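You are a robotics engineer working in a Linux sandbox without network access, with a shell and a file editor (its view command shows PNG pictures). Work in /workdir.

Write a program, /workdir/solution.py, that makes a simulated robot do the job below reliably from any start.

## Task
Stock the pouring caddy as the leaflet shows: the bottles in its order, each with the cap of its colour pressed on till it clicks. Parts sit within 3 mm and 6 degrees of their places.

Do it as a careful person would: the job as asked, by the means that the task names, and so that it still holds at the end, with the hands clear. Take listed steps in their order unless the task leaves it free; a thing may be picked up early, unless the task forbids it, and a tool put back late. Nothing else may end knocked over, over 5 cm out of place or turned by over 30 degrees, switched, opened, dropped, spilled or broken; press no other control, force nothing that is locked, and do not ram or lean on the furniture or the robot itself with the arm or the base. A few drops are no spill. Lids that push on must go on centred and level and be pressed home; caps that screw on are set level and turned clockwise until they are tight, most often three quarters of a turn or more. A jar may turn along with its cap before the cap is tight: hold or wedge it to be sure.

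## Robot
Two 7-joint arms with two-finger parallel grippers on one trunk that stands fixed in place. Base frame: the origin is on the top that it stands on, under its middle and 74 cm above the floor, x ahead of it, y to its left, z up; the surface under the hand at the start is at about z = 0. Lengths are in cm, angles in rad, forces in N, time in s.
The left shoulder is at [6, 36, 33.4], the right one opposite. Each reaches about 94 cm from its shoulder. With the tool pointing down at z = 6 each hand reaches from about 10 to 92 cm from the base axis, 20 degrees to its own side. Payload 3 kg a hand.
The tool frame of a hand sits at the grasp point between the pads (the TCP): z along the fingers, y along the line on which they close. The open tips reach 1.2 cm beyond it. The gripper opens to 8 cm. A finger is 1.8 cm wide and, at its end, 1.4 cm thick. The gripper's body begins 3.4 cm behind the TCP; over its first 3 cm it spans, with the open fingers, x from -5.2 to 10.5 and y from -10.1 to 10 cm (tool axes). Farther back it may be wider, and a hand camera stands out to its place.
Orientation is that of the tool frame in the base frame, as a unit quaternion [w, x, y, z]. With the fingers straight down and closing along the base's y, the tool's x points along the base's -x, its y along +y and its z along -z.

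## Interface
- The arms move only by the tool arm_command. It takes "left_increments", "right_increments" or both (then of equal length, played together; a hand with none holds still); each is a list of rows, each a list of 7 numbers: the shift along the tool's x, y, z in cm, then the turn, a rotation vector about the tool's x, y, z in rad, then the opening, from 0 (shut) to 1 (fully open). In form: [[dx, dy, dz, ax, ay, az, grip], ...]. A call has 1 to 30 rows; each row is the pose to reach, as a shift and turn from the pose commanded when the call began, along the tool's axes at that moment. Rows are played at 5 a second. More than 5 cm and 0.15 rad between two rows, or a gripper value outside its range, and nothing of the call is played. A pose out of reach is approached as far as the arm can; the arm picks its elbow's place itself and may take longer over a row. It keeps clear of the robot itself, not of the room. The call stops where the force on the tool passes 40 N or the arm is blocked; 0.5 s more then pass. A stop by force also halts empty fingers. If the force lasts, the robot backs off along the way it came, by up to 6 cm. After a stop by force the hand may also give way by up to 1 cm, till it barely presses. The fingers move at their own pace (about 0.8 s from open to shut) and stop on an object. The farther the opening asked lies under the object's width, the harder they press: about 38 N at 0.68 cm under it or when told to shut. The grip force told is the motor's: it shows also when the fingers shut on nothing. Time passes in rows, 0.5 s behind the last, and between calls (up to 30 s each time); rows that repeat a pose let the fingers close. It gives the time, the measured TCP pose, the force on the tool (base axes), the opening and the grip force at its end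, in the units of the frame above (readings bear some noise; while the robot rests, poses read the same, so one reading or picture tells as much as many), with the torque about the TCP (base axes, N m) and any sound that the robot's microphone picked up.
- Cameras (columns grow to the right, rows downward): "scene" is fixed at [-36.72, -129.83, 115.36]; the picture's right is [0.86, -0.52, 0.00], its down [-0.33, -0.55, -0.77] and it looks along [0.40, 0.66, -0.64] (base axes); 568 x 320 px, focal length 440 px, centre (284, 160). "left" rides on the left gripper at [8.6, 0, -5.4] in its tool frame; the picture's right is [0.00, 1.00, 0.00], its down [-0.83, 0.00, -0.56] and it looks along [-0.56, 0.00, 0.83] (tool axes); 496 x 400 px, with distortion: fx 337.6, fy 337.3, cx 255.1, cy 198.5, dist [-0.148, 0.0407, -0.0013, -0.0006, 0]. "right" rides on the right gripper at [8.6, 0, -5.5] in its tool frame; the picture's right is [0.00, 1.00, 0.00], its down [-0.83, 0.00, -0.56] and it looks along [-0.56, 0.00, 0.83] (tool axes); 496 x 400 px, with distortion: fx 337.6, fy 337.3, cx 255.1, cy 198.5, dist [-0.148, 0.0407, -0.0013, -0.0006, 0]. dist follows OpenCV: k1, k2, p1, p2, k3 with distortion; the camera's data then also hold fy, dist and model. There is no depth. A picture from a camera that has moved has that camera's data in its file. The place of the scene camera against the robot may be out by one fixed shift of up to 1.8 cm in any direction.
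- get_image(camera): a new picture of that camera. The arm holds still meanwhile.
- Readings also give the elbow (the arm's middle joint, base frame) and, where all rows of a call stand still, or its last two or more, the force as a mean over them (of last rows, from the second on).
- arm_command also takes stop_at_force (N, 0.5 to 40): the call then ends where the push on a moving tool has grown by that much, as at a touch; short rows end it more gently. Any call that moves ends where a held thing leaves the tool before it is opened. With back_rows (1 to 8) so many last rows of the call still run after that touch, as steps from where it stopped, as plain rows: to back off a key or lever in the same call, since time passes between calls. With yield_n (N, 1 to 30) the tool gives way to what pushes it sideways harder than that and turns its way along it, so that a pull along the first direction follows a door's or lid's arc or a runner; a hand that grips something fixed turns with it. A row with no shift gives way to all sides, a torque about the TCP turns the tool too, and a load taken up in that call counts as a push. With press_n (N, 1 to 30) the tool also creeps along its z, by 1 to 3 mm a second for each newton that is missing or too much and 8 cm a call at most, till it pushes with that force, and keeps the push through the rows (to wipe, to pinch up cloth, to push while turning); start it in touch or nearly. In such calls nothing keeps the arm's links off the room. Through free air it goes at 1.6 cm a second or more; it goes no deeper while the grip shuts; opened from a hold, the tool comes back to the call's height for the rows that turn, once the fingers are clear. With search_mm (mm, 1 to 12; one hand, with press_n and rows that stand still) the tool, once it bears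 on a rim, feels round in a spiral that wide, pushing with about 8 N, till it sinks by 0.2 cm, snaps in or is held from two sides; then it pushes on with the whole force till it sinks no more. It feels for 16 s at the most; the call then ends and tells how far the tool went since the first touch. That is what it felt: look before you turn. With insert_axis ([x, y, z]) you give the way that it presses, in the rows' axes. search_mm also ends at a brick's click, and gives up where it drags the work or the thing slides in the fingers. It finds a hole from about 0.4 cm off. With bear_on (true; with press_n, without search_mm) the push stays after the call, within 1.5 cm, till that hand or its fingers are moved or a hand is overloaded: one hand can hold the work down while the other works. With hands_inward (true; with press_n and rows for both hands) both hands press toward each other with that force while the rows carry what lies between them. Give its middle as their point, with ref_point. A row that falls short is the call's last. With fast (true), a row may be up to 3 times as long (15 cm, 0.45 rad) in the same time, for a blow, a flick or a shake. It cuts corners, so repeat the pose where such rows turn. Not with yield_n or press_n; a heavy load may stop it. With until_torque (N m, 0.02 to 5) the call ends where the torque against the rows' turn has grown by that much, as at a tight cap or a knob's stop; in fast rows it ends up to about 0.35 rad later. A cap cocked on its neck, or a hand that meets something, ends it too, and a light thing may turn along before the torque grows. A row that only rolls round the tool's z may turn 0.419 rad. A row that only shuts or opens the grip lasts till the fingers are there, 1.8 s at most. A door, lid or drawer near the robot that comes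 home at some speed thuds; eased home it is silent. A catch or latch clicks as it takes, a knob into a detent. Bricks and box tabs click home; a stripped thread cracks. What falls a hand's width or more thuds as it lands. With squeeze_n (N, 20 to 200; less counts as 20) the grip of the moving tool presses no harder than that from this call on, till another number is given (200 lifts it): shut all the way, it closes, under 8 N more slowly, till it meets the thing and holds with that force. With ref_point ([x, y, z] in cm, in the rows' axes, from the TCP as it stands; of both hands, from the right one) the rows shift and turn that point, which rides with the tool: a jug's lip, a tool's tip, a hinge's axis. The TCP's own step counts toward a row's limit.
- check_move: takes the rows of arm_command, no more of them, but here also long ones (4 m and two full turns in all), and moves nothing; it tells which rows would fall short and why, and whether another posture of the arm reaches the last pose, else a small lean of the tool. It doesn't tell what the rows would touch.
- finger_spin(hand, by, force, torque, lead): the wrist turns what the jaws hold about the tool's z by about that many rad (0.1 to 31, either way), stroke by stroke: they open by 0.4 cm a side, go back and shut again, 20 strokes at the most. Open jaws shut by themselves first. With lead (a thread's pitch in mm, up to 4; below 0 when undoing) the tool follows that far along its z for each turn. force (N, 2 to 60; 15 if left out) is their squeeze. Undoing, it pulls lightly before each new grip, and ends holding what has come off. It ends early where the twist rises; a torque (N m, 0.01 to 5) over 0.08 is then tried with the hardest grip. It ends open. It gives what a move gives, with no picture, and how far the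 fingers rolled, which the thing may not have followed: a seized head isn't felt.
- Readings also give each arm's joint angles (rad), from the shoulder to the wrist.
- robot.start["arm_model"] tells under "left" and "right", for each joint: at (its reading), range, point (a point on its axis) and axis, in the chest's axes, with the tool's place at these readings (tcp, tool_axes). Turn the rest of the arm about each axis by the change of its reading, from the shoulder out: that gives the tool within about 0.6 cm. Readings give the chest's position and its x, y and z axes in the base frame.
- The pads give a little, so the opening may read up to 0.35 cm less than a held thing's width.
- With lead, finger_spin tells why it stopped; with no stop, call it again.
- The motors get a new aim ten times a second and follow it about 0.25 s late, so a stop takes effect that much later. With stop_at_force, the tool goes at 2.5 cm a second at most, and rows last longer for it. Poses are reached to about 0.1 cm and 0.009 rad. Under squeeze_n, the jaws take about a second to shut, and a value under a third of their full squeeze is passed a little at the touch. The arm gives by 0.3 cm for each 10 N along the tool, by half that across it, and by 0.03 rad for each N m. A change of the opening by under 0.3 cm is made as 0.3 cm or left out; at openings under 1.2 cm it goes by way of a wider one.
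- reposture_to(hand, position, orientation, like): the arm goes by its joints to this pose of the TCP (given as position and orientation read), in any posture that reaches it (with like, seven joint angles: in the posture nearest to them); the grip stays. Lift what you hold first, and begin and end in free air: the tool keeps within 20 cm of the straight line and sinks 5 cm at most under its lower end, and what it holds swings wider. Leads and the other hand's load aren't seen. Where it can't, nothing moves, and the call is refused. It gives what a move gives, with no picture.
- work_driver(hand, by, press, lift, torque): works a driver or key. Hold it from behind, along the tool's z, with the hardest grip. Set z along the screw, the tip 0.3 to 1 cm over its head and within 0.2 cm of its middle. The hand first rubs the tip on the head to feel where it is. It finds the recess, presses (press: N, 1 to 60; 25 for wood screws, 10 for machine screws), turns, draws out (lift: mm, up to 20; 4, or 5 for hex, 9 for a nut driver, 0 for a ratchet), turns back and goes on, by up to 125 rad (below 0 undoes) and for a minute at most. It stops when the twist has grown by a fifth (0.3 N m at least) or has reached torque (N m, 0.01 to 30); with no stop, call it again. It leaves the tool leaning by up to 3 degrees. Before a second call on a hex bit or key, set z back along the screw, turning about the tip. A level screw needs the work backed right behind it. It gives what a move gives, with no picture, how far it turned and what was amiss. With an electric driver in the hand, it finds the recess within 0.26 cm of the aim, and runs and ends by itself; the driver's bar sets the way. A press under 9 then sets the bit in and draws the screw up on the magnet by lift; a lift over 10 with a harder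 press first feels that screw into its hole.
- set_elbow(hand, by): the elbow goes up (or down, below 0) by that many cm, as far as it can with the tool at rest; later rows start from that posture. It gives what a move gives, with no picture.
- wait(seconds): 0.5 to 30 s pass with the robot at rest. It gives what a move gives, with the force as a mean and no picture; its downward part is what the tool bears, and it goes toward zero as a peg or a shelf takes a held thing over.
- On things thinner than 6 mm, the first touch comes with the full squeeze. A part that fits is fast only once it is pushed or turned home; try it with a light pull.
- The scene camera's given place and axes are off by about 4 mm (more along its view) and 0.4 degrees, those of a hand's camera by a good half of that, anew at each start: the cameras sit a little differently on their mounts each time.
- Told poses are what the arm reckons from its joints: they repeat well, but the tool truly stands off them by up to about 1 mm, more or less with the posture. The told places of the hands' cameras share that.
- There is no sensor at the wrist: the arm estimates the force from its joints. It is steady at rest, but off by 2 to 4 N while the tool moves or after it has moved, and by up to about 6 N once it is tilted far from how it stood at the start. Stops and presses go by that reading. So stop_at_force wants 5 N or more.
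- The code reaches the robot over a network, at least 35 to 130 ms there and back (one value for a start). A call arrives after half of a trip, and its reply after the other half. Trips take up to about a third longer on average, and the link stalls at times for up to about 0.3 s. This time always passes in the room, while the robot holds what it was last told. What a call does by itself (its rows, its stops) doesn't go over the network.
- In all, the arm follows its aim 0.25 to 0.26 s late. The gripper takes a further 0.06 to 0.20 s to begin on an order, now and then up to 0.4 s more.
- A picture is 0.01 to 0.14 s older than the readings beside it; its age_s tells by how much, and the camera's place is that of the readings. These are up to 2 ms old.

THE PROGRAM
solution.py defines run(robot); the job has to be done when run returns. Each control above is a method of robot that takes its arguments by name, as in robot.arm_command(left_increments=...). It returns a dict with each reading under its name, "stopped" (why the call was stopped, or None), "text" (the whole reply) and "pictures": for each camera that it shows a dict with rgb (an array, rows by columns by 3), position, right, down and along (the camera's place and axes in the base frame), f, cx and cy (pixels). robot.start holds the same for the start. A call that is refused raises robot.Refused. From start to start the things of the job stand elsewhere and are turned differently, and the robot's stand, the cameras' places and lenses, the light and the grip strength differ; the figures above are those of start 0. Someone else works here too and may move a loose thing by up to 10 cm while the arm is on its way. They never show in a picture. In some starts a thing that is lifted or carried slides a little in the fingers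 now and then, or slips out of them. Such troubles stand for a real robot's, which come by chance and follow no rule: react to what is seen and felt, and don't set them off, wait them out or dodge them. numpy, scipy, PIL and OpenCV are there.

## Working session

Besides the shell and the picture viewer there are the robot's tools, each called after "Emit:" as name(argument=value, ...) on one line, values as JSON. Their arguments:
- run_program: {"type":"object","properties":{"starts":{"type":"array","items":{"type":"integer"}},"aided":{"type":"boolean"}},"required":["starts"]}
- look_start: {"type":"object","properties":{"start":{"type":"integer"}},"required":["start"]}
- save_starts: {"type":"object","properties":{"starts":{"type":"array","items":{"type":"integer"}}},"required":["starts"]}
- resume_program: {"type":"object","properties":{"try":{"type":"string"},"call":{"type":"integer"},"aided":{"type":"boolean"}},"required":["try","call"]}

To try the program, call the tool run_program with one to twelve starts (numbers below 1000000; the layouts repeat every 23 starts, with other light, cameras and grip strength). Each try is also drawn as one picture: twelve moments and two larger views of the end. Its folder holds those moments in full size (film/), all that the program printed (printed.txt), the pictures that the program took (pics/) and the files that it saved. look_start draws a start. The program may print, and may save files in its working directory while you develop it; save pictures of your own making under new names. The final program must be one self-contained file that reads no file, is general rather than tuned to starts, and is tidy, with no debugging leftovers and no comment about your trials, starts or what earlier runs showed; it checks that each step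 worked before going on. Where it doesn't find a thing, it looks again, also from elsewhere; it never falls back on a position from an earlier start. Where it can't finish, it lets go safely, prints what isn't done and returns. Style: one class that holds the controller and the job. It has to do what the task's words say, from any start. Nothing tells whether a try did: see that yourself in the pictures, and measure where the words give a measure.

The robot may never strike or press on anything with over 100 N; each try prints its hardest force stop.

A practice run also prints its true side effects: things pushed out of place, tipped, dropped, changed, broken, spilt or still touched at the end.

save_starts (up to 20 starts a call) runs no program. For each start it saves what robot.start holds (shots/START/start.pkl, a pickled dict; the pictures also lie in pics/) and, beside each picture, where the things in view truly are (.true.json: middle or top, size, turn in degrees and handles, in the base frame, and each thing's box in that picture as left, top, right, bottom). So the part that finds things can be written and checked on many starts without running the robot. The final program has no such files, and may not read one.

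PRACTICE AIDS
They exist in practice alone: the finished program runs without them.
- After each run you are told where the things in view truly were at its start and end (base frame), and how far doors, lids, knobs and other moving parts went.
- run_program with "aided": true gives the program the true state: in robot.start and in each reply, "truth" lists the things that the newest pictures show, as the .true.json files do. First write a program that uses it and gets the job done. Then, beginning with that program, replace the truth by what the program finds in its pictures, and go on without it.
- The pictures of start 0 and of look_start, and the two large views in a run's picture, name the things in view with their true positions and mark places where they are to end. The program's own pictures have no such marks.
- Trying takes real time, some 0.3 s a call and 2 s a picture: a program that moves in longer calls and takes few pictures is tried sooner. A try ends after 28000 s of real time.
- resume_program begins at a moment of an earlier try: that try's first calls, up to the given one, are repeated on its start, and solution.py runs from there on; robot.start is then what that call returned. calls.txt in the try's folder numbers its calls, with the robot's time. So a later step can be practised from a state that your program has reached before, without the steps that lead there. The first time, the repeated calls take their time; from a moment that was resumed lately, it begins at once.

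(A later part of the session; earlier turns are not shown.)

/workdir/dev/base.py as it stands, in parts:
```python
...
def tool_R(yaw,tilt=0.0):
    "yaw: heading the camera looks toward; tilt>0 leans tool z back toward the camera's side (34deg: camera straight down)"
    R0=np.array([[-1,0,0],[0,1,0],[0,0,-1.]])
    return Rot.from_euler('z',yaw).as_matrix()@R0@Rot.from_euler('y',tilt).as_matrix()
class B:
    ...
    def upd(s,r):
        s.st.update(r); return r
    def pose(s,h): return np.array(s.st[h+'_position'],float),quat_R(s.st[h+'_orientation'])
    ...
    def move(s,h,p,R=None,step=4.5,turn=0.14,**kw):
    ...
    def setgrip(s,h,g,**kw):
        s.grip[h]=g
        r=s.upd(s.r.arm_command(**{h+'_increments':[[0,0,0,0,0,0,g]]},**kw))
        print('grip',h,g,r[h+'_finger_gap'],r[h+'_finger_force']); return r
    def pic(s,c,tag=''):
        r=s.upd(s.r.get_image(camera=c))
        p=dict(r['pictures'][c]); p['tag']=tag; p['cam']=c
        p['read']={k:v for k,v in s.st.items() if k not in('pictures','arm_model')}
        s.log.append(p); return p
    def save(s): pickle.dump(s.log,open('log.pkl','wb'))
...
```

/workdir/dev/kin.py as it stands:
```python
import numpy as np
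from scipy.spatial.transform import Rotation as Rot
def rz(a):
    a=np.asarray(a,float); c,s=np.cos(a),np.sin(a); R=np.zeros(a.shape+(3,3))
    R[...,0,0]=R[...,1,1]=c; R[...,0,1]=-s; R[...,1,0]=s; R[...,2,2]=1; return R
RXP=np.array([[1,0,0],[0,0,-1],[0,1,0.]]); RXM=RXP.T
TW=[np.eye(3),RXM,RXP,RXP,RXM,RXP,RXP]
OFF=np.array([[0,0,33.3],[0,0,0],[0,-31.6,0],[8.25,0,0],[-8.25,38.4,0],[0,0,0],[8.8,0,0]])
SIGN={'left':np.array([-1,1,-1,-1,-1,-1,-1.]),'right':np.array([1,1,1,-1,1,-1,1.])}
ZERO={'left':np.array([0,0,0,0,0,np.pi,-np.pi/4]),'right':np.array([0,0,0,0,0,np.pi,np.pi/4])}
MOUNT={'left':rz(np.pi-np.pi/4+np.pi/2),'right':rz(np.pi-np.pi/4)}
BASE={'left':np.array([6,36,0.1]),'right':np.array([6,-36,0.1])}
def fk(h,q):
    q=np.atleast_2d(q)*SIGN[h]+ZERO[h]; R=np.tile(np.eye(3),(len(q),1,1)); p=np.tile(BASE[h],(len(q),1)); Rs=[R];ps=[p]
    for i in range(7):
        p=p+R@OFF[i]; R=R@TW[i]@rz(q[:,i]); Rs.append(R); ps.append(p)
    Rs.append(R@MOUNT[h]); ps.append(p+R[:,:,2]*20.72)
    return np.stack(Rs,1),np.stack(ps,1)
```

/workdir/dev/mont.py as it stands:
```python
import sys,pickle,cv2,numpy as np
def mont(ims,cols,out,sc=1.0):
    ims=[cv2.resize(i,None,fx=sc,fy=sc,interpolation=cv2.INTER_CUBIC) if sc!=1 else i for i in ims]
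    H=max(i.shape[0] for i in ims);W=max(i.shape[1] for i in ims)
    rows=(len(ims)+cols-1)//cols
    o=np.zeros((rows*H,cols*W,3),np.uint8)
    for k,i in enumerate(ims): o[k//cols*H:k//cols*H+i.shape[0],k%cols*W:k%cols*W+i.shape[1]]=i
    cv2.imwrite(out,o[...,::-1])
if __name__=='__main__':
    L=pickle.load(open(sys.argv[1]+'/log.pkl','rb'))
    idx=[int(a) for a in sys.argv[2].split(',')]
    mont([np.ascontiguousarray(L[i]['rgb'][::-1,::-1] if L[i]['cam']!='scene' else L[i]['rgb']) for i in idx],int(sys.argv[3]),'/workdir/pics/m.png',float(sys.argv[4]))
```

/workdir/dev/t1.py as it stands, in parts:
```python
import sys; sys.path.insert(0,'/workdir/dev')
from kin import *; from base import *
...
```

```bash
cd /workdir; d=$(ls -d runs/* | tail -1); grep -v -E '^(right_|chest|left_elbow|left_torque|left_orient)' $d/printed.txt; python3 dev/mont.py $d 0,1,2,3,4,5 3 1.2
```

```text
rep [-0.3 -0.5  0.   2.3  0.   1.3 -0.3] dq [ 0.029 -0.001 -0.024  0.    -0.012 -0.001  0.01 ] dp [-0.02 -0.03  0.03] sim 1.2 real 0.66 None 
rep [ 0.6 -0.3  0.1  2.2  0.   1.2  0.7] dq [ 0.009  0.    -0.007  0.001 -0.002 -0.001  0.   ] dp [-0.02 -0.05  0.03] sim 1.8 real 0.84 None 
rep [ 0.3 -0.3  0.4  2.2  0.1  1.2  0.7] dq [ 0.002  0.    -0.002  0.003  0.003 -0.004 -0.002] dp [ 0.   -0.01 -0.05] sim 1.3 real 0.63 None 
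rep [-0.4 -0.6  1.1  2.2  0.5  1.2 -1.7] dq [ 0.056  0.054 -0.032  0.006 -0.062 -0.029  0.044] dp [-0.01 -0.01 -0.02] sim 4.0 real 1.86 None 
move left [38.3  -1.11 25.78] err [-0.01 -0.03  0.07] 0.0034 None q [-0.492, -0.424, 1.342, 2.384, 0.449, 0.843, -1.621] F [0.4, -1.9, 1.7]
move left [38.3  -1.11 37.78] err [-0.01  0.01 -0.06] 0.002 None q [-0.342, -0.548, 1.066, 2.21, 0.44, 1.168, -1.656] F [0.2, 0.3, 0.3]
1.493255853652954
move left [38.3  -1.11 25.78] err [-0.04  0.07  0.03] 0.0027 None q [-0.487, -0.424, 1.339, 2.389, 0.449, 0.841, -1.623] F [0.3, -1.2, 0.3]
move left [38.3  -1.11 37.78] err [-0.02  0.03  0.01] 0.0027 None q [-0.337, -0.545, 1.063, 2.21, 0.436, 1.168, -1.653] F [-0.4, -0.5, -0.5]
1.0976905822753906
rep [ 1.6  0.6 -1.   2.2  0.5  1.2  1.7] dq [-0.034 -0.029  0.037  0.004 -0.029 -0.013  0.021] dp [ 0.    0.03 -0.01] sim 5.4 real 2.5 None 
move left [41.94 10.79 18.78] err [-0.08 -0.05 -0.02] 0.0028 None q [1.709, 0.389, -1.136, 2.196, 0.314, 1.314, 1.819] F [-0.3, -1.9, 0.2]
move left [41.94 10.79 10.78] err [0.13 0.08 0.05] 0.0049 None q [1.555, 0.569, -0.958, 2.199, 0.464, 1.189, 1.721] F [0.8, -1.9, 0.6]
rep [ 0.6 -0.3  0.1  2.2  0.   1.2  0.7] dq [-0.005  0.     0.003  0.001  0.003  0.001 -0.007] dp [ 0.02  0.06 -0.  ] sim 2.6 real 1.21 None 
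rep [-2.  -0.3  0.1  2.2  0.   1.2 -2.7] dq [ 0.016  0.    -0.016  0.001 -0.002 -0.003  0.003] dp [-0.04 -0.01  0.03] sim 6.1 real 2.75 None 
rep [ 0.6 -0.3  0.1  2.2  0.   1.2  0.7] dq [-0.021  0.002  0.019 -0.003  0.003  0.004 -0.004] dp [-0.   -0.02 -0.01] sim 6.0 real 3.38 None 
move left [39.9 11.  22. ] err [ 0.01 -0.1  -0.03] 0.0072 None q [0.482, -0.204, 0.157, 2.621, 0.059, 0.719, 1.115] F [0.7, -1.7, 0.7]
grip left 0.6 4.8 0.0
move left [39.9 11.  14. ] err [-0.01  0.05  0.08] 0.0043 None q [0.463, -0.002, 0.171, 2.663, -0.005, 0.476, 1.161] F [0.3, -1.0, 0.5]
pic 1.2877812385559082
move left [39.9 11.   7.9] err [ 0.03 -0.03 -0.05] 0.0028 None q [0.471, 0.197, 0.145, 2.648, -0.103, 0.302, 1.236] F [-0.4, -1.1, 0.1]
move left [39.9 11.   7.9] err [-0.05  0.   -0.01] 0.0074 None q [0.459, 0.194, 0.157, 2.651, -0.08, 0.298, 1.213] F [-0.5, -1.3, -0.2]
grip left 0 2.17 37.8
move left [39.9 11.  18. ] err [-0.01  0.02 -0.12] 0.0026 None q [0.443, -0.106, 0.197, 2.649, 0.033, 0.599, 1.134] F [-0.3, -0.7, -0.5]
clock: 45.1
left_position: [39.89, 11.02, 17.89]
left_wrist_force: [-0.3, -0.8, -0.1]
left_mean force: [-0.21, -0.9, -0.32]
left_finger_gap: 2.2
left_finger_force: 38.3
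left_joint angles: [0.443, -0.106, 0.197, 2.649, 0.033, 0.599, 1.134]
stops so far: 1, the hardest at 40 N
move left [34.9  -5.45 14.  ] err [ 0.03 -0.09  0.05] 0.0066 None q [0.604, 0.209, 0.347, 2.381, -0.124, 0.564, 1.049] F [0.7, -1.8, -1.3]
move left [34.9  -5.45 11.8 ] err [0.08 0.03 0.03] 0.0035 None q [0.62, 0.264, 0.325, 2.379, -0.175, 0.518, 1.089] F [0.6, -1.6, -1.0]
move left [34.9  -5.45  7.  ] err [0.06 0.02 4.27] 0.0028 stopped in row 2 (left hand): the force on the tool changed by as much as was asked; the commanded pose now lies on the row's line, as far along as the tool got q [0.623, 0.278, 0.319, 2.379, -0.183, 0.504, 1.094] F [0.8, -2.0, 0.2]
clock: 49.0
left_position: [34.96, -5.43, 11.27]
left_wrist_force: [0.8, -2.0, 0.2]
left_finger_gap: 2.2
left_finger_force: 38.0
left_joint angles: [0.623, 0.278, 0.319, 2.379, -0.183, 0.504, 1.094]
left joints allow a turn about the tool's z of: [5.236, -1.047]
stops so far: 1, the hardest at 40 N
stopped in row 2 (left hand): the force on the tool changed by as much as was asked; the commanded pose now lies on the row's line, as far along as the tool got
grip left 0.5 4.0 0.0
move left [34.9  -5.45 20.  ] err [-0.03  0.04  0.08] 0.0028 None q [0.586, 0.07, 0.375, 2.363, -0.042, 0.712, 0.995] F [0.1, -1.0, -0.5]
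[{'name': 'red paint bottle', 'centre': [35.0, -5.5, 6.0], 'size': [3.6, 3.6, 9.8], 'yaw': 11.0, 'tilt': 0, 'foot_top_z': [1.1, 10.9]}, {'name': 'red spout cap', 'centre': [17.6, -36.5, 0.9], 'size': [1.7, 1.7, 2.4], 'yaw': -107.0, 'tilt': 90, 'foot_top_z': [0.0, 1.7]}]
```

View /workdir/pics/m.png

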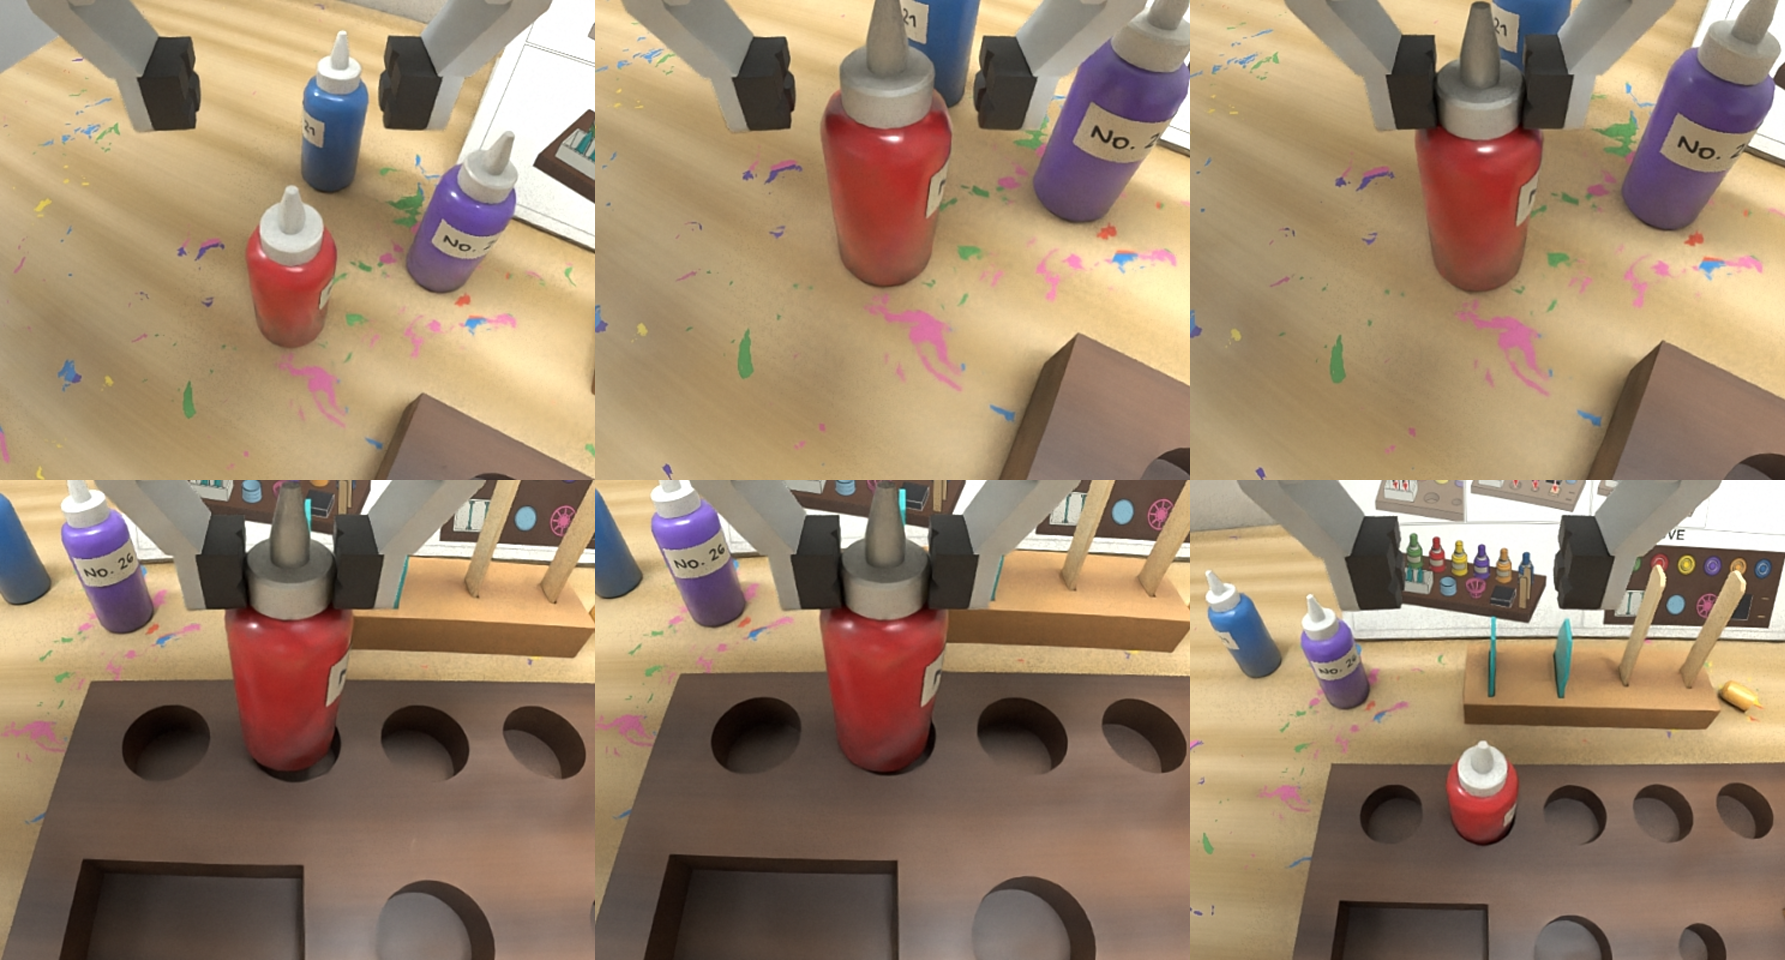

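```bash
cd /workdir
cat > dev/meas.py <<'E'
import sys; sys.path.insert(0,'/workdir/dev')
import numpy as np,cv2,pickle
from mont import mont
def proj(p,X):
    Rc=np.stack([p['right'],p['down'],p['along']],1); c=(np.asarray(X,float)-p['position'])@Rc
    return cv2.projectPoints(c.reshape(-1,3),np.zeros(3),np.zeros(3),np.array([[p['f'],0,p['cx']],[0,p.get('fy',p['f']),p['cy']],[0,0,1]]),np.array(p.get('dist',np.zeros(5)),float))[0][:,0]
def rect(p,o,eu,ev,ur,vr,sc,grid=1,gam=.75,pr=proj):
    U,V=np.meshgrid(np.arange(ur[0],ur[1],1/sc),np.arange(vr[1],vr[0],-1/sc))
    X=np.array(o,float)+U[...,None]*np.array(eu,float)+V[...,None]*np.array(ev,float)
    uv=pr(p,X.reshape(-1,3)).reshape(U.shape+(2,)).astype(np.float32)
    im=cv2.remap(p['rgb'] if isinstance(p,dict) else p.rgb,uv[...,0],uv[...,1],cv2.INTER_CUBIC); im=(255*(im/255)**gam).astype(np.uint8)
    g=im.copy()
    if grid:
      for u in np.arange(np.ceil(ur[0]/grid)*grid,ur[1],grid):
        x=int(round((u-ur[0])*sc)); cv2.line(g,(x,0),(x,4000),(0,255,0),1);cv2.putText(im,'%g'%u,(x,12),0,.4,(255,0,0));cv2.putText(g,'%g'%u,(x,12),0,.4,(255,0,0))
      for v in np.arange(np.ceil(vr[0]/grid)*grid,vr[1],grid):
        y=int(round((vr[1]-v)*sc)); cv2.line(g,(0,y),(4000,y),(0,255,0),1);cv2.putText(im,'%g'%v,(0,y),0,.4,(255,0,0));cv2.putText(g,'%g'%v,(0,y),0,.4,(255,0,0))
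    return cv2.addWeighted(im,.65,g,.35,0)
def side(p,c,ur,vr,sc,**k):
    d=np.array([c[0],c[1],0])-p['position'];d[2]=0;d/=np.linalg.norm(d)
    return rect(p,[c[0],c[1],0],[d[1],-d[0],0],[0,0,1],ur,vr,sc,**k)
E
python3 - <<'E'
import sys; sys.path.insert(0,'/workdir/dev')
from meas import *
L=pickle.load(open('runs/003_start0/log.pkl','rb'));M=pickle.load(open('runs/004_start0/log.pkl','rb'))
a=rect(L[5],[30.7,-13.7,3.2],[0,-1,0],[1,0,0],(-19,1),(-8.5,8.5),48)
b=rect(L[6],[30.7,-13.7,3.2],[0,-1,0],[1,0,0],(-1,19),(-8.5,8.5),48)
c=[side(M[14],[39.9,11],(-3,3),(-1,12.5),50),side(M[14],[46.5,5.3],(-3,3),(-1,12.5),50),rect(M[12],[46.2,-11.3,0],[1,0,0],[0,0,1],(-4,4),(-1,12.5),50),rect(M[11],[46,-16.1,0],[1,0,0],[0,0,1],(-3,3),(-1,12.5),50),side(L[10],[36.5,-51.3],(-3,3),(-1,12.5),50)]
mont([np.hstack([a,b]),np.hstack(c)],1,'pics/m.png')
E
```

```text
(no output)
```

View /workdir/pics/m.png

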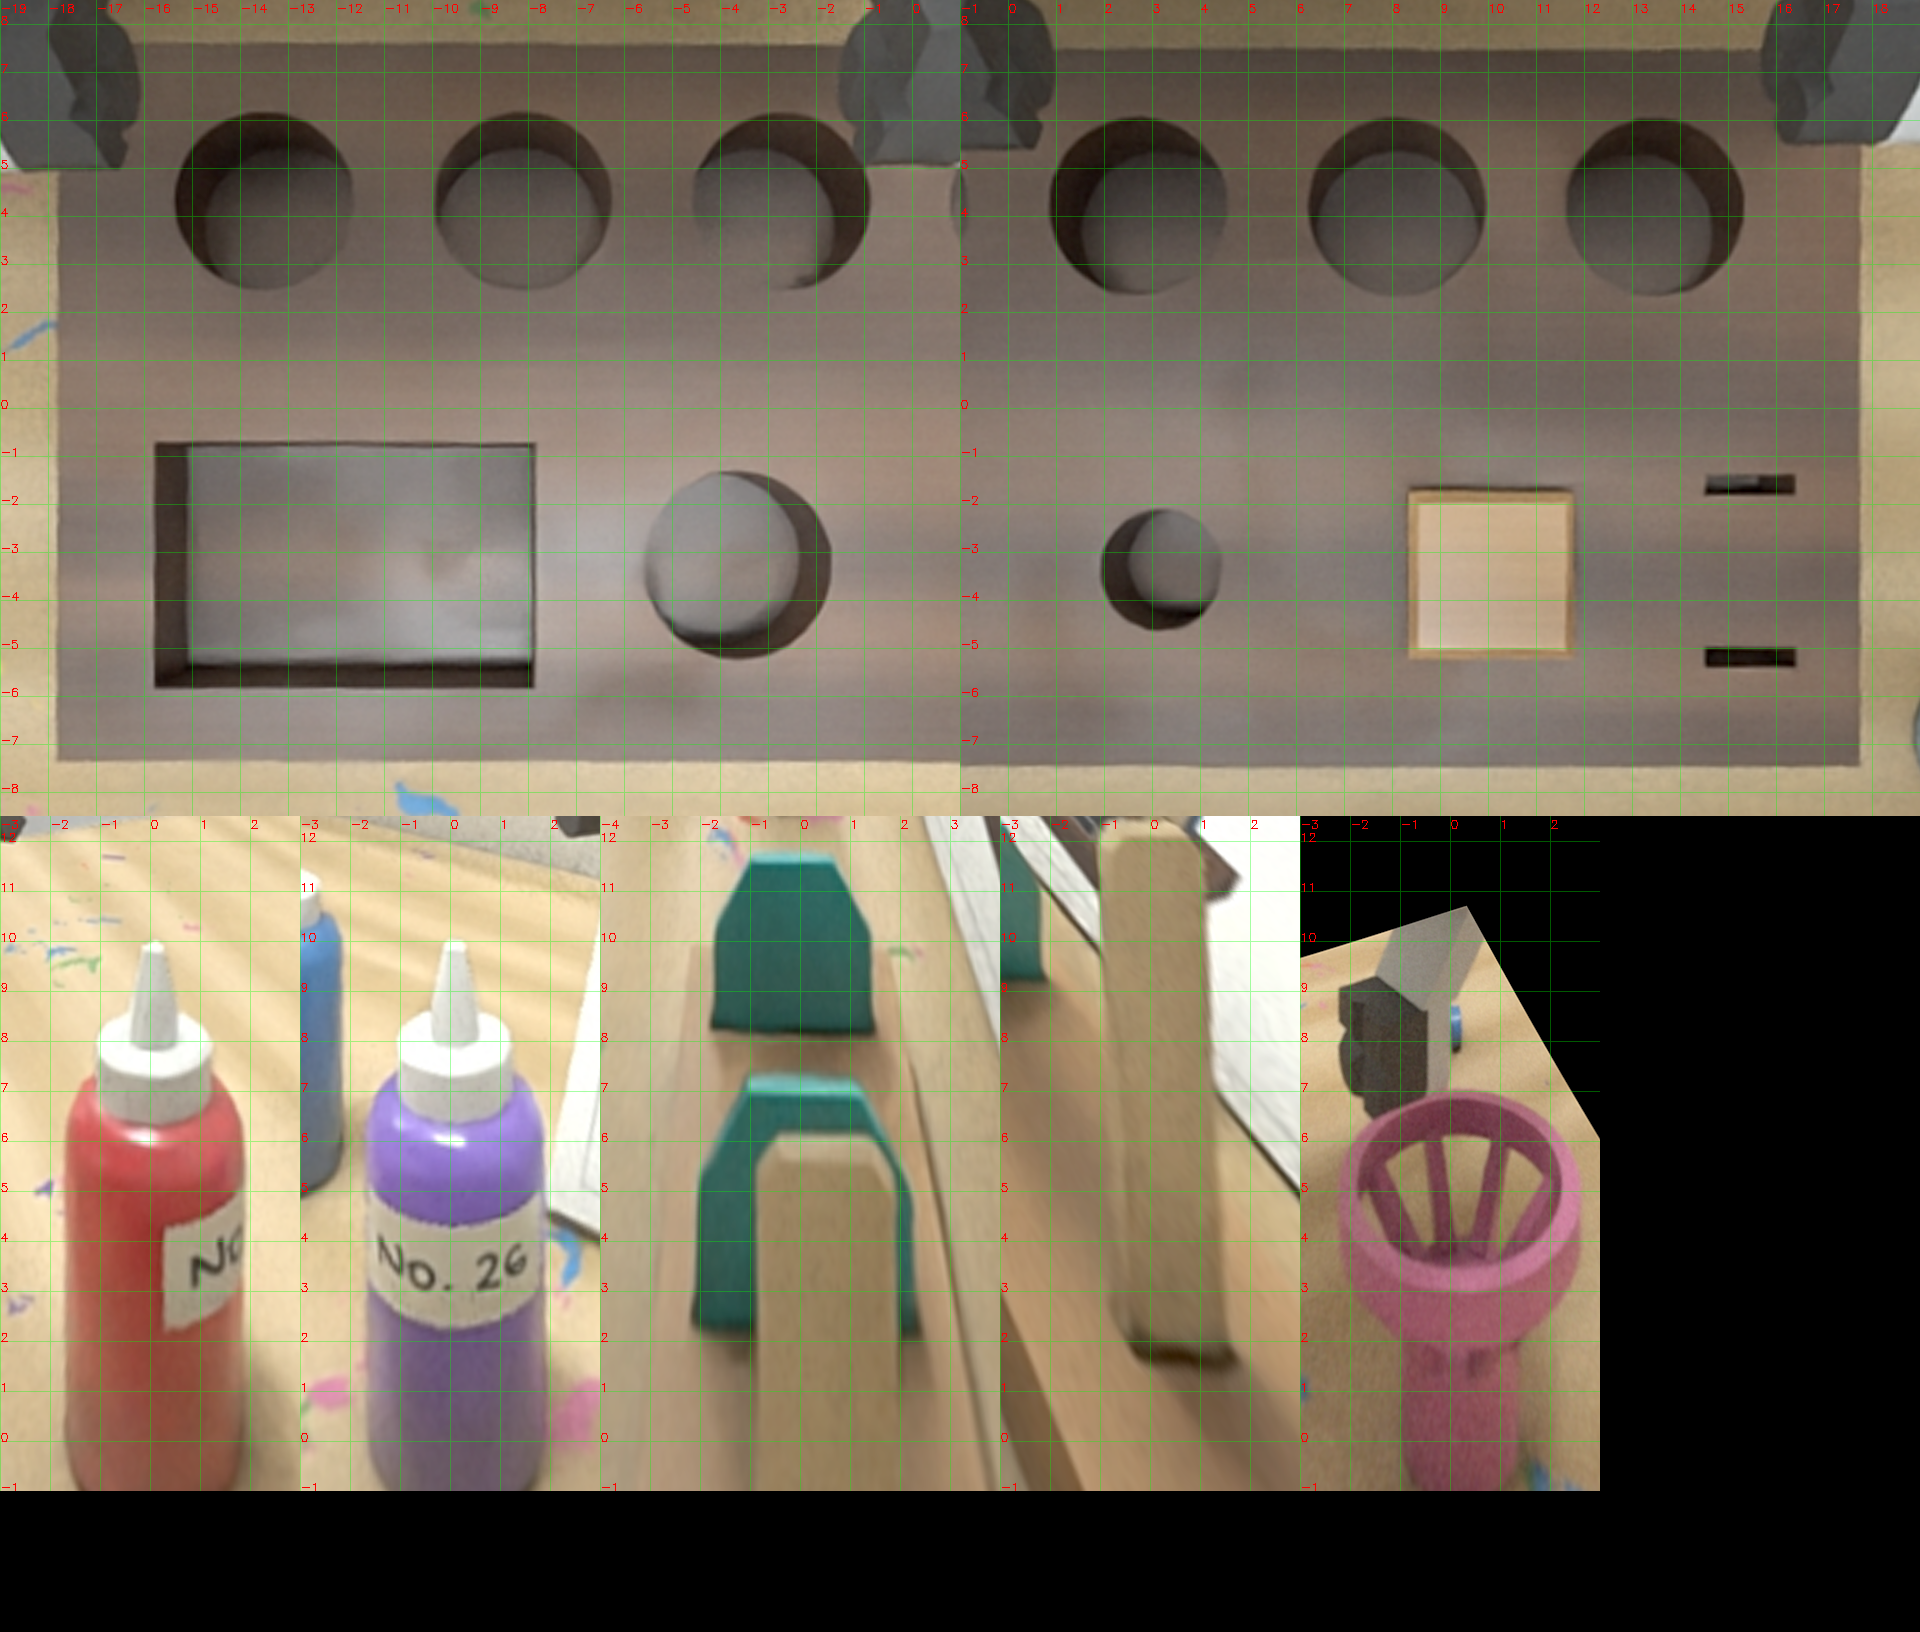

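```bash
cd /workdir
cat dev/base.py dev/kin.py > solution.py; cat >> solution.py <<'E'
def run(robot):
    b=B(robot); d=np.radians
    def show(h,p,R,tag):
        p1,R1=b.pose(h); print(tag,np.round(p1-p,2),np.round(Rot.from_matrix(R1@R.T).as_rotvec()*1000).astype(int),b.st[h+'_wrist_force'],b.st[h+'_finger_gap'],round(b.st['clock'],1))
    def rows(h,rr,**k): return b.upd(robot.arm_command(**{h+'_increments':[list(map(float,r))+[b.grip[h]] for r in rr]},**k))
    b.move('right',[40,-50,35],tool_R(0))
    b.move('left',[45,0,36],tool_R(0))
    R=tool_R(d(30));p=np.array([39.9,11,16.]); b.setgrip('left',.6)
    b.move('left',p,R); show('left',p,R,'arr')
    for k in range(3): b.upd(robot.wait(seconds=.5)); show('left',p,R,'wait')
    for k in range(4): rows('left',[[0]*6]); show('left',p,R,'zero')
    for k in range(6): rows('left',[[0,0.04,0,0,0,0]]); show('left',p,R,'y.04')
    for k in range(5): rows('left',[[0,0,0,0,0.003,0]]); show('left',p,R,'ry.003')
    for k in range(4): b.move('left',p,R); show('left',p,R,'corr')
    for k in range(2):
        rows('left',[[0,0,2,0,0,0],[0,0,4,0,0,0]]); show('left',p,R,'down')
        rows('left',[[0,0,-2,0,0,0],[0,0,-4,0,0,0]]); show('left',p,R,'up')
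    for k in range(2):
        rows('left',[[0,0,.4*i,0,0,0] for i in range(1,11)]+[[0,0,4,0,0,0]]*2); show('left',p,R,'sdown')
        rows('left',[[0,0,-.4*i,0,0,0] for i in range(1,11)]+[[0,0,-4,0,0,0]]*2); show('left',p,R,'sup')
    b.move('left',[39.9,11,8.25],R,step=2); b.move('left',[39.9,11,8.25],R)
    r=b.setgrip('left',0);print(r['stopped']); b.pic('left')
    b.move('left',[39.9,11,18],R)
    R=tool_R(0); w=[30.7+4.2,-13.7+8.1]
    b.move('left',w+[14],R);b.move('left',w+[12],R);b.move('left',w+[12],R);b.pic('left')
    r=b.move('left',w+[9],R,step=.3,stop_at_force=6)
    if b.pose('left')[0][2]>10.5:
        r=rows('left',[[0]*6]*3,press_n=8,search_mm=3);print(r['text']);b.pic('left')
    b.setgrip('left',.5); b.move('left',w+[20],R);p=b.pic('left');print([t for t in p['read']['truth'] if 'red' in t['name']])
    b.move('left',[35,25,36],tool_R(0))
    # cap at 45.7,-26.6
    b.move('right',[45,-45,30],tool_R(d(50)))
    b.setgrip('right',.5)
    b.move('right',[45.7,-28,18],tool_R(d(50)));b.pic('right')
    a=np.array([np.cos(d(-130)),np.sin(d(-130)),0]);c=np.array([45.7,-26.6,0])
    R=tool_R(d(50));b.move('right',[45.7,-26.6,16],R);b.pic('right')
    b.save()
E
```

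```text
(no output)
```

Emit:
run_program(starts=[0], aided=true)

```text
start 0: the program ran to its end; ended at 63 s after 54 calls; force stops 0; side effects: none; picture: runs/006_start0/film.png
truly, at the start (base frame, cm): pouring caddy middle [30.7, -13.7, 2.1], turned -90.0 degrees; red paint bottle middle [39.9, 11.0, 4.9], turned 43.0 degrees; orange paint bottle middle [15.9, 25.6, 4.9], turned 33.0 degrees; yellow paint bottle middle [11.2, -7.7, 4.9], turned 166.0 degrees; blue paint bottle middle [50.0, 13.9, 4.9], turned -147.0 degrees; purple paint bottle middle [46.5, 5.3, 4.9], turned -58.0 degrees; split cup middle [36.5, -40.5, 2.5], turned -97.0 degrees; cup divider middle [46.3, -6.3, 3.8], turned -92.0 degrees; paint stirrer middle [46.0, -16.1, 6.3], turned -2.0 degrees; cup divider middle [46.2, -11.3, 3.8], turned -92.0 degrees; paint stirrer middle [45.9, -21.1, 6.3], turned -2.0 degrees; measuring cup middle [22.9, -36.1, 2.4], turned 179.0 degrees; flower strainer middle [36.5, -51.3, 2.7], turned 116.0 degrees; small black canvas middle [49.7, -40.7, 0.9], turned 44.0 degrees; red spout cap middle [17.6, -36.5, 0.9], turned -107.0 degrees; orange spout cap middle [45.7, -26.6, 0.9], turned -130.0 degrees
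truly, at the end (base frame, cm): pouring caddy middle [30.7, -13.7, 2.1], turned -90.0 degrees; red paint bottle middle [40.0, 11.0, 4.9], turned 39.0 degrees; orange paint bottle middle [15.9, 25.6, 4.9], turned 33.0 degrees; yellow paint bottle middle [11.2, -7.7, 4.9], turned 166.0 degrees; blue paint bottle middle [50.0, 13.9, 4.9], turned -147.0 degrees; purple paint bottle middle [46.5, 5.3, 4.9], turned -58.0 degrees; split cup middle [36.5, -40.5, 2.5], turned -97.0 degrees; cup divider middle [46.3, -6.3, 3.8], turned -92.0 degrees; paint stirrer middle [46.0, -16.1, 6.3], turned -2.0 degrees; cup divider middle [46.2, -11.3, 3.8], turned -92.0 degrees; paint stirrer middle [45.9, -21.1, 6.3], turned -2.0 degrees; measuring cup middle [22.9, -36.1, 2.4], turned 179.0 degrees; flower strainer middle [36.5, -51.3, 2.7], turned 116.0 degrees; small black canvas middle [49.7, -40.7, 0.9], turned 44.0 degrees; red spout cap middle [17.6, -36.5, 0.9], turned -107.0 degrees; orange spout cap middle [45.7, -26.6, 0.9], turned -130.0 degrees
7  0.06 -0.02] [-5  3 -2] [1.2, -1.7, -0.4] 4.8 26.9
down [-0.04  0.04 -4.02] [-3  3 -4] [0.2, -1.1, 0.8] 4.8 27.9
up [-0.07  0.08 -0.02] [-5  3 -2] [-0.3, -0.8, -1.2] 4.8 28.9
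sdown [-0.04  0.06 -4.03] [-5  3 -2] [1.0, -1.6, 0.7] 4.8 32.0
sup [-0.02  0.05  0.05] [-5  3 -2] [0.8, -0.7, -0.6] 4.8 35.0
sdown [ 0.01  0.05 -3.98] [-5  3 -2] [0.2, -2.6, 0.3] 4.8 38.0
sup [-0.06  0.04 -0.01] [-5  3 -2] [-0.5, -1.1, -1.3] 4.8 41.1
move left [39.9  11.    8.25] err [ 0.08 -0.06  0.  ] 0.0026 None q [0.529, 0.183, 0.096, 2.649, -0.065, 0.312, 1.206] F [-0.2, -1.3, 0.4]
move left [39.9  11.    8.25] err [-0.04  0.02  0.  ] 0.0026 None q [0.529, 0.182, 0.096, 2.653, -0.065, 0.311, 1.206] F [0.3, -1.0, 0.2]
grip left 0 2.2 38.2
None
move left [39.9 11.  18. ] err [-0.05  0.16  0.03] 0.0093 stopped in row 3 (left hand): the held thing left the tool; the commanded pose is now the measured one q [0.517, -0.115, 0.119, 2.658, 0.035, 0.592, 1.134] F [0.0, -1.7, 0.7]
move left [34.9 -5.6 14. ] err [ 0.01 -0.02 -0.03] 0.0028 None q [0.679, 0.208, 0.278, 2.377, -0.105, 0.565, 1.037] F [0.4, -1.7, -0.4]
move left [34.9 -5.6 12. ] err [0.02 0.04 0.01] 0.002 None q [0.686, 0.255, 0.264, 2.379, -0.133, 0.518, 1.056] F [0.8, -1.8, 0.5]
move left [34.9 -5.6 12. ] err [-0.01  0.02  0.02] 0.002 None q [0.686, 0.255, 0.265, 2.379, -0.133, 0.517, 1.058] F [0.9, -1.6, 0.6]
move left [34.9 -5.6  9. ] err [-0.01 -0.01  0.07] 0.0085 None q [0.712, 0.332, 0.232, 2.368, -0.187, 0.459, 1.101] F [0.9, 0.1, -0.5]
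grip left 0.5 4.0 0.0
move left [34.9 -5.6 20. ] err [ 0.07  0.01 -0.04] 0.0063 None q [0.66, 0.077, 0.302, 2.354, -0.028, 0.716, 0.981] F [0.0, -1.1, 1.2]
[{'name': 'red paint bottle', 'centre': [40.0, 11.0, 4.9], 'size': [3.6, 3.6, 9.8], 'yaw': 39.0, 'tilt': 0, 'foot_top_z': [0.0, 9.8]}, {'name': 'red spout cap', 'centre': [17.6, -36.5, 0.9], 'size': [1.7, 1.7, 2.4], 'yaw': -107.0, 'tilt': 90, 'foot_top_z': [0.0, 1.7]}]
move left [35 25 36] err [-0.16 -0.06  0.  ] 0.0072 None q [0.443, -0.798, -0.07, 2.697, -0.047, 1.244, 0.41] F [1.1, -1.8, -1.0]
move right [ 45 -45  30] err [ 0.01 -0.01 -0.02] 0.0045 None q [-0.077, -0.415, -0.145, 2.585, -0.075, 0.97, -1.037] F [-0.8, -0.4, -2.3]
grip right 0.5 4.0 0.1
move right [ 45.7 -28.   18. ] err [-0.14  0.    0.08] 0.0046 None q [0.11, -0.159, 0.094, 2.704, 0.017, 0.599, -0.686] F [-0.6, -0.5, -0.7]
move right [ 45.7 -26.6  16. ] err [ 0.02 -0.04  0.01] 0.0108 None q [0.126, -0.089, 0.108, 2.698, 0.037, 0.532, -0.674] F [-1.3, -0.7, -0.1]
```

```bash
cd /workdir; d=$(ls -d runs/* | tail -1); grep -v -E '^(right_|chest|left_elbow|left_torque|left_orient)' $d/printed.txt | cut -c1-170; python3 dev/mont.py $d 0,1,2,3,4 3 1.
```

```text
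move right [ 40 -50  35] err [-0.11 -0.01  0.  ] 0.0028 None q [-0.314, -0.583, -0.072, 2.585, -0.042, 1.136, -0.358] F [0.3, -0.2, -2.3]
move left [45  0 36] err [-0.01 -0.01 -0.02] 0.0049 None q [0.635, -0.073, 0.108, 2.084, 0.009, 1.127, 0.74] F [0.4, -2.3, 0.0]
grip left 0.6 4.8 0.1
move left [39.9 11.  16. ] err [-0.08  0.14 -0.05] 0.002 None q [0.541, -0.058, 0.096, 2.662, 0.007, 0.536, 1.154] F [0.3, -0.7, 2.3]
arr [-0.08  0.14 -0.05] [ 1 -2  0] [0.3, -0.7, 2.3] 4.8 5.5
wait [-0.05  0.07 -0.02] [ 2 -1 -2] [0.5, -1.0, 2.3] 4.8 6.6
wait [-0.05  0.07 -0.02] [ 2 -1 -2] [0.6, -1.0, 2.2] 4.8 7.8
wait [-0.05  0.07 -0.02] [ 2 -1 -2] [0.6, -1.2, 2.3] 4.8 8.9
zero [-0.05  0.07 -0.02] [ 2 -1 -2] [0.4, -0.8, 2.3] 4.8 9.7
zero [-0.05  0.07 -0.02] [ 2 -1 -2] [0.5, -0.8, 2.4] 4.8 10.6
zero [-0.05  0.07 -0.02] [ 2 -1 -2] [0.5, -1.0, 2.4] 4.8 11.4
zero [-0.05  0.07 -0.02] [ 2 -1 -2] [0.5, -0.7, 2.5] 4.8 12.2
y.04 [-0.05  0.07 -0.02] [ 2 -1 -2] [0.6, -0.9, 2.3] 4.8 13.1
y.04 [-0.05  0.07 -0.02] [ 2 -1 -2] [0.2, -0.8, 2.4] 4.8 13.9
y.04 [-0.08  0.19  0.02] [ 1 -2 -2] [0.7, -0.9, 1.5] 4.8 14.7
y.04 [-0.09  0.16  0.  ] [ 2 -1 -2] [0.4, -0.9, 1.9] 4.8 15.6
y.04 [-0.09  0.17  0.01] [ 2 -1 -2] [0.5, -0.8, 1.7] 4.8 16.4
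y.04 [-0.15  0.31 -0.01] [ 2 -1 -2] [0.6, -0.8, 1.8] 4.8 17.2
ry.003 [-0.15  0.31 -0.02] [ 2 -1 -2] [0.9, -0.8, 1.9] 4.8 18.1
ry.003 [-0.15  0.32 -0.02] [-5  3 -2] [0.8, -0.7, 1.6] 4.8 18.9
ry.003 [-0.15  0.32 -0.03] [-1 12 -2] [0.8, -0.7, 1.8] 4.8 19.8
ry.003 [-0.14  0.31 -0.03] [-1 12 -2] [0.4, -0.5, 1.9] 4.8 20.6
ry.003 [-0.14  0.32 -0.03] [-9 16 -2] [0.8, -0.8, 1.7] 4.8 21.4
move left [39.9 11.  16. ] err [ 0.01 -0.04  0.08] 0.0045 None q [0.541, -0.056, 0.098, 2.655, 0.005, 0.543, 1.155] F [0.9, -0.7, 0.8]
corr [ 0.01 -0.04  0.08] [ 2 -1 -4] [0.9, -0.7, 0.8] 4.8 22.3
move left [39.9 11.  16. ] err [ 0.   -0.02 -0.02] 0.0033 None q [0.541, -0.054, 0.098, 2.656, 0.005, 0.539, 1.154] F [0.9, -0.7, 1.1]
corr [ 0.   -0.02 -0.02] [ 2 -1 -2] [0.9, -0.7, 1.1] 4.8 23.1
move left [39.9 11.  16. ] err [ 0.   -0.01 -0.02] 0.0072 None q [0.539, -0.054, 0.098, 2.656, 0.005, 0.539, 1.164] F [0.7, -0.5, 1.4]
corr [ 0.   -0.01 -0.02] [ 2 -1  7] [0.7, -0.5, 1.4] 4.8 23.9
move left [39.9 11.  16. ] err [ 0.   -0.01 -0.03] 0.0059 None q [0.541, -0.054, 0.096, 2.656, 0.023, 0.538, 1.138] F [1.0, -0.9, 1.4]
corr [ 0.   -0.01 -0.03] [-5  3 -2] [1.0, -0.9, 1.4] 4.8 24.8
down [-0.04  0.04 -3.99] [-3  3 -4] [-0.8, -0.7, -0.2] 4.8 25.8
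up [-0.07  0.06 -0.02] [-5  3 -2] [1.2, -1.7, -0.4] 4.8 26.9
down [-0.04  0.04 -4.02] [-3  3 -4] [0.2, -1.1, 0.8] 4.8 27.9
up [-0.07  0.08 -0.02] [-5  3 -2] [-0.3, -0.8, -1.2] 4.8 28.9
sdown [-0.04  0.06 -4.03] [-5  3 -2] [1.0, -1.6, 0.7] 4.8 32.0
sup [-0.02  0.05  0.05] [-5  3 -2] [0.8, -0.7, -0.6] 4.8 35.0
sdown [ 0.01  0.05 -3.98] [-5  3 -2] [0.2, -2.6, 0.3] 4.8 38.0
sup [-0.06  0.04 -0.01] [-5  3 -2] [-0.5, -1.1, -1.3] 4.8 41.1
move left [39.9  11.    8.25] err [ 0.08 -0.06  0.  ] 0.0026 None q [0.529, 0.183, 0.096, 2.649, -0.065, 0.312, 1.206] F [-0.2, -1.3, 0.4]
move left [39.9  11.    8.25] err [-0.04  0.02  0.  ] 0.0026 None q [0.529, 0.182, 0.096, 2.653, -0.065, 0.311, 1.206] F [0.3, -1.0, 0.2]
grip left 0 2.2 38.2
None
move left [39.9 11.  18. ] err [-0.05  0.16  0.03] 0.0093 stopped in row 3 (left hand): the held thing left the tool; the commanded pose is now the measured one q [0.517,
move left [34.9 -5.6 14. ] err [ 0.01 -0.02 -0.03] 0.0028 None q [0.679, 0.208, 0.278, 2.377, -0.105, 0.565, 1.037] F [0.4, -1.7, -0.4]
move left [34.9 -5.6 12. ] err [0.02 0.04 0.01] 0.002 None q [0.686, 0.255, 0.264, 2.379, -0.133, 0.518, 1.056] F [0.8, -1.8, 0.5]
move left [34.9 -5.6 12. ] err [-0.01  0.02  0.02] 0.002 None q [0.686, 0.255, 0.265, 2.379, -0.133, 0.517, 1.058] F [0.9, -1.6, 0.6]
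move left [34.9 -5.6  9. ] err [-0.01 -0.01  0.07] 0.0085 None q [0.712, 0.332, 0.232, 2.368, -0.187, 0.459, 1.101] F [0.9, 0.1, -0.5]
grip left 0.5 4.0 0.0
move left [34.9 -5.6 20. ] err [ 0.07  0.01 -0.04] 0.0063 None q [0.66, 0.077, 0.302, 2.354, -0.028, 0.716, 0.981] F [0.0, -1.1, 1.2]
[{'name': 'red paint bottle', 'centre': [40.0, 11.0, 4.9], 'size': [3.6, 3.6, 9.8], 'yaw': 39.0, 'tilt': 0, 'foot_top_z': [0.0, 9.8]}, {'name': 'red spout cap', 'centre':
move left [35 25 36] err [-0.16 -0.06  0.  ] 0.0072 None q [0.443, -0.798, -0.07, 2.697, -0.047, 1.244, 0.41] F [1.1, -1.8, -1.0]
move right [ 45 -45  30] err [ 0.01 -0.01 -0.02] 0.0045 None q [-0.077, -0.415, -0.145, 2.585, -0.075, 0.97, -1.037] F [-0.8, -0.4, -2.3]
grip right 0.5 4.0 0.1
move right [ 45.7 -28.   18. ] err [-0.14  0.    0.08] 0.0046 None q [0.11, -0.159, 0.094, 2.704, 0.017, 0.599, -0.686] F [-0.6, -0.5, -0.7]
move right [ 45.7 -26.6  16. ] err [ 0.02 -0.04  0.01] 0.0108 None q [0.126, -0.089, 0.108, 2.698, 0.037, 0.532, -0.674] F [-1.3, -0.7, -0.1]
```

View /workdir/pics/m.png

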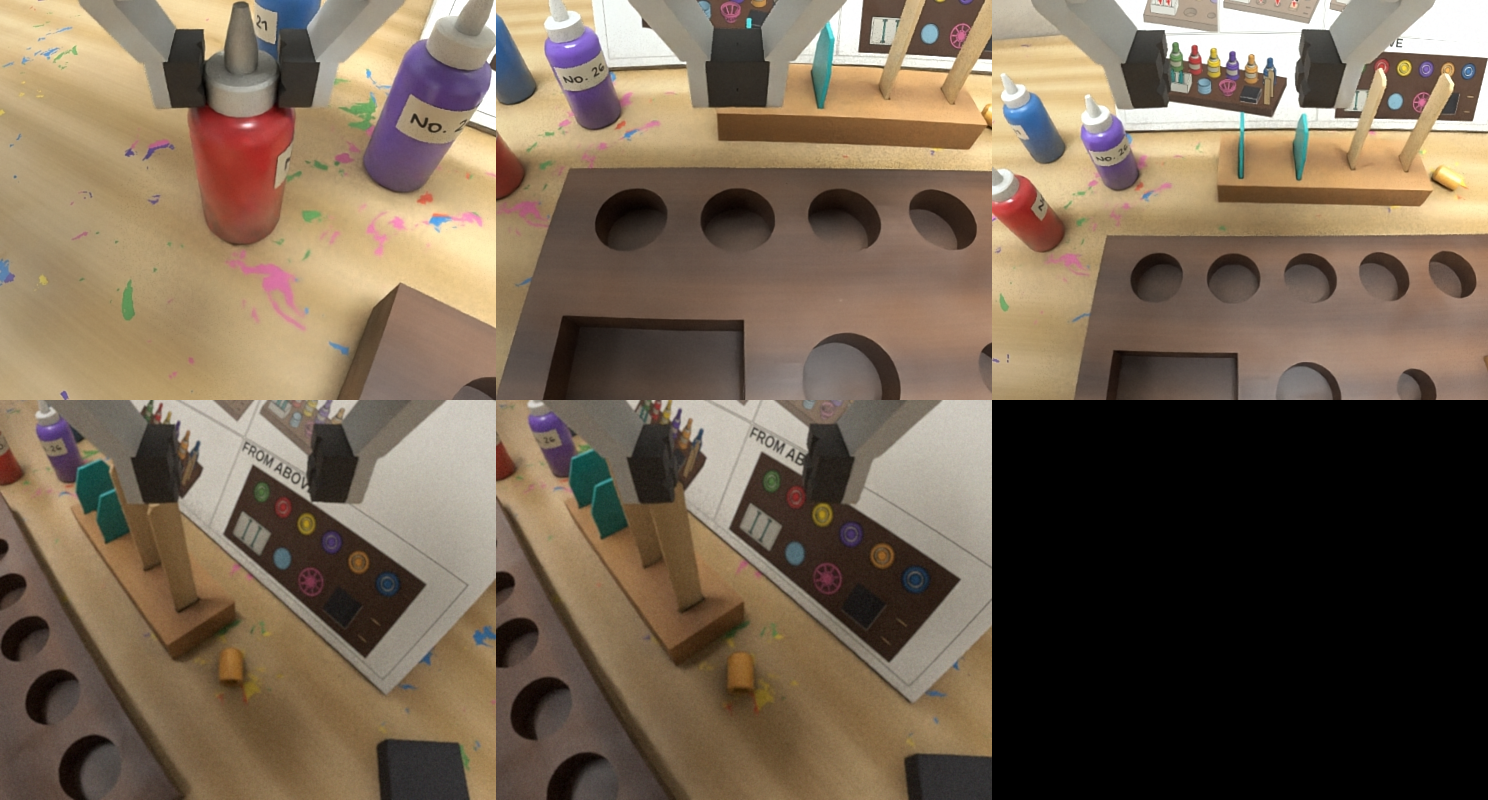

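```bash
cd /workdir; df -h . | tail -1
cat > dev/t2.py <<'E'
import sys; sys.path.insert(0,'/workdir/dev')
from kin import *; from meas import *
LINKS=[(0,(0,0,4),(0,0,12),6.5),(1,(0,0,-19),(0,0,-11),5.8),(1,(0,-2,-7),(0,-7,0),6.0),(2,(0,0,7),(0,-7,2),6.0),(2,(0,-11,0),(0,-19,0),5.8),
(3,(0,0,-12),(0,0,-8),5.8),(3,(3,2,-4),(8.25,6,0),5.6),(4,(0,0,6),(-5,4,2),5.6),(4,(-8.25,8,0),(-8.25,12,0),5.8),
(5,(0,0,-26),(0,2,-20),5.8),(5,(0,6,-16),(0,8,-5),4.2),(5,(0,4,0),(0,7.5,0),5.2),(6,(0,0,-1),(5,0,0),5.2),(6,(8.8,-2,0),(8.8,4,0),4.8),(7,(0,0,5),(0,0,7.5),4.6),(7,(3.5,3.5,8),(5.2,5.2,8.3),2.6)]
ims=[]
for s in (2,6,9,21,4,13):
    st=pickle.load(open(f'shots/{s}/start.pkl','rb'));p=st['pictures']['scene'];k=1.7
    im=cv2.resize(p['rgb'],None,fx=k,fy=k,interpolation=cv2.INTER_CUBIC);m=np.zeros(im.shape[:2],np.uint8)
    for h in('left','right'):
        R,P=fk(h,st[h+'_joint angles'])
        for l,a,b,r in LINKS:
            for t in np.linspace(0,1,4):
                c=P[0,l]+R[0,l]@(np.array(a)*(1-t)+np.array(b)*t);z=(c-p['position'])@p['along']
                if z>10: cv2.circle(m,tuple(int(v) for v in proj(p,c)[0]*k),int(r*p['f']/z*k),1,-1)
    cv2.drawContours(im,cv2.findContours(m,cv2.RETR_LIST,cv2.CHAIN_APPROX_NONE)[0],-1,(0,255,0),1)
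    def line(a,b,col):
        X=np.linspace(a,b,50);X=X[(X-p['position'])@p['along']>10]
        if len(X)>1:cv2.polylines(im,[(proj(p,X)*k).astype(np.int32)],False,col,1)
    line((0,0,0),(0,0,90),(255,0,0));line((-10,0,0),(10,0,0),(255,0,0));line((-10,0,10),(10,0,10),(255,0,255))
    line((73,-90,0),(73,120,0),(255,0,0))
    for y in(-36,36):
        for a,b in[((13,y-9.5,0),(13,y+9.5,0)),((-9,y-9.5,0),(13,y-9.5,0)),((-9,y+9.5,0),(13,y+9.5,0))]: line(a,b,(0,0,255))
    ims.append(im)
mont(ims,2,'pics/m.png')
E
python3 dev/t2.py
```

```text
/dev/vda        252G  1.6G   80G   2% /
```

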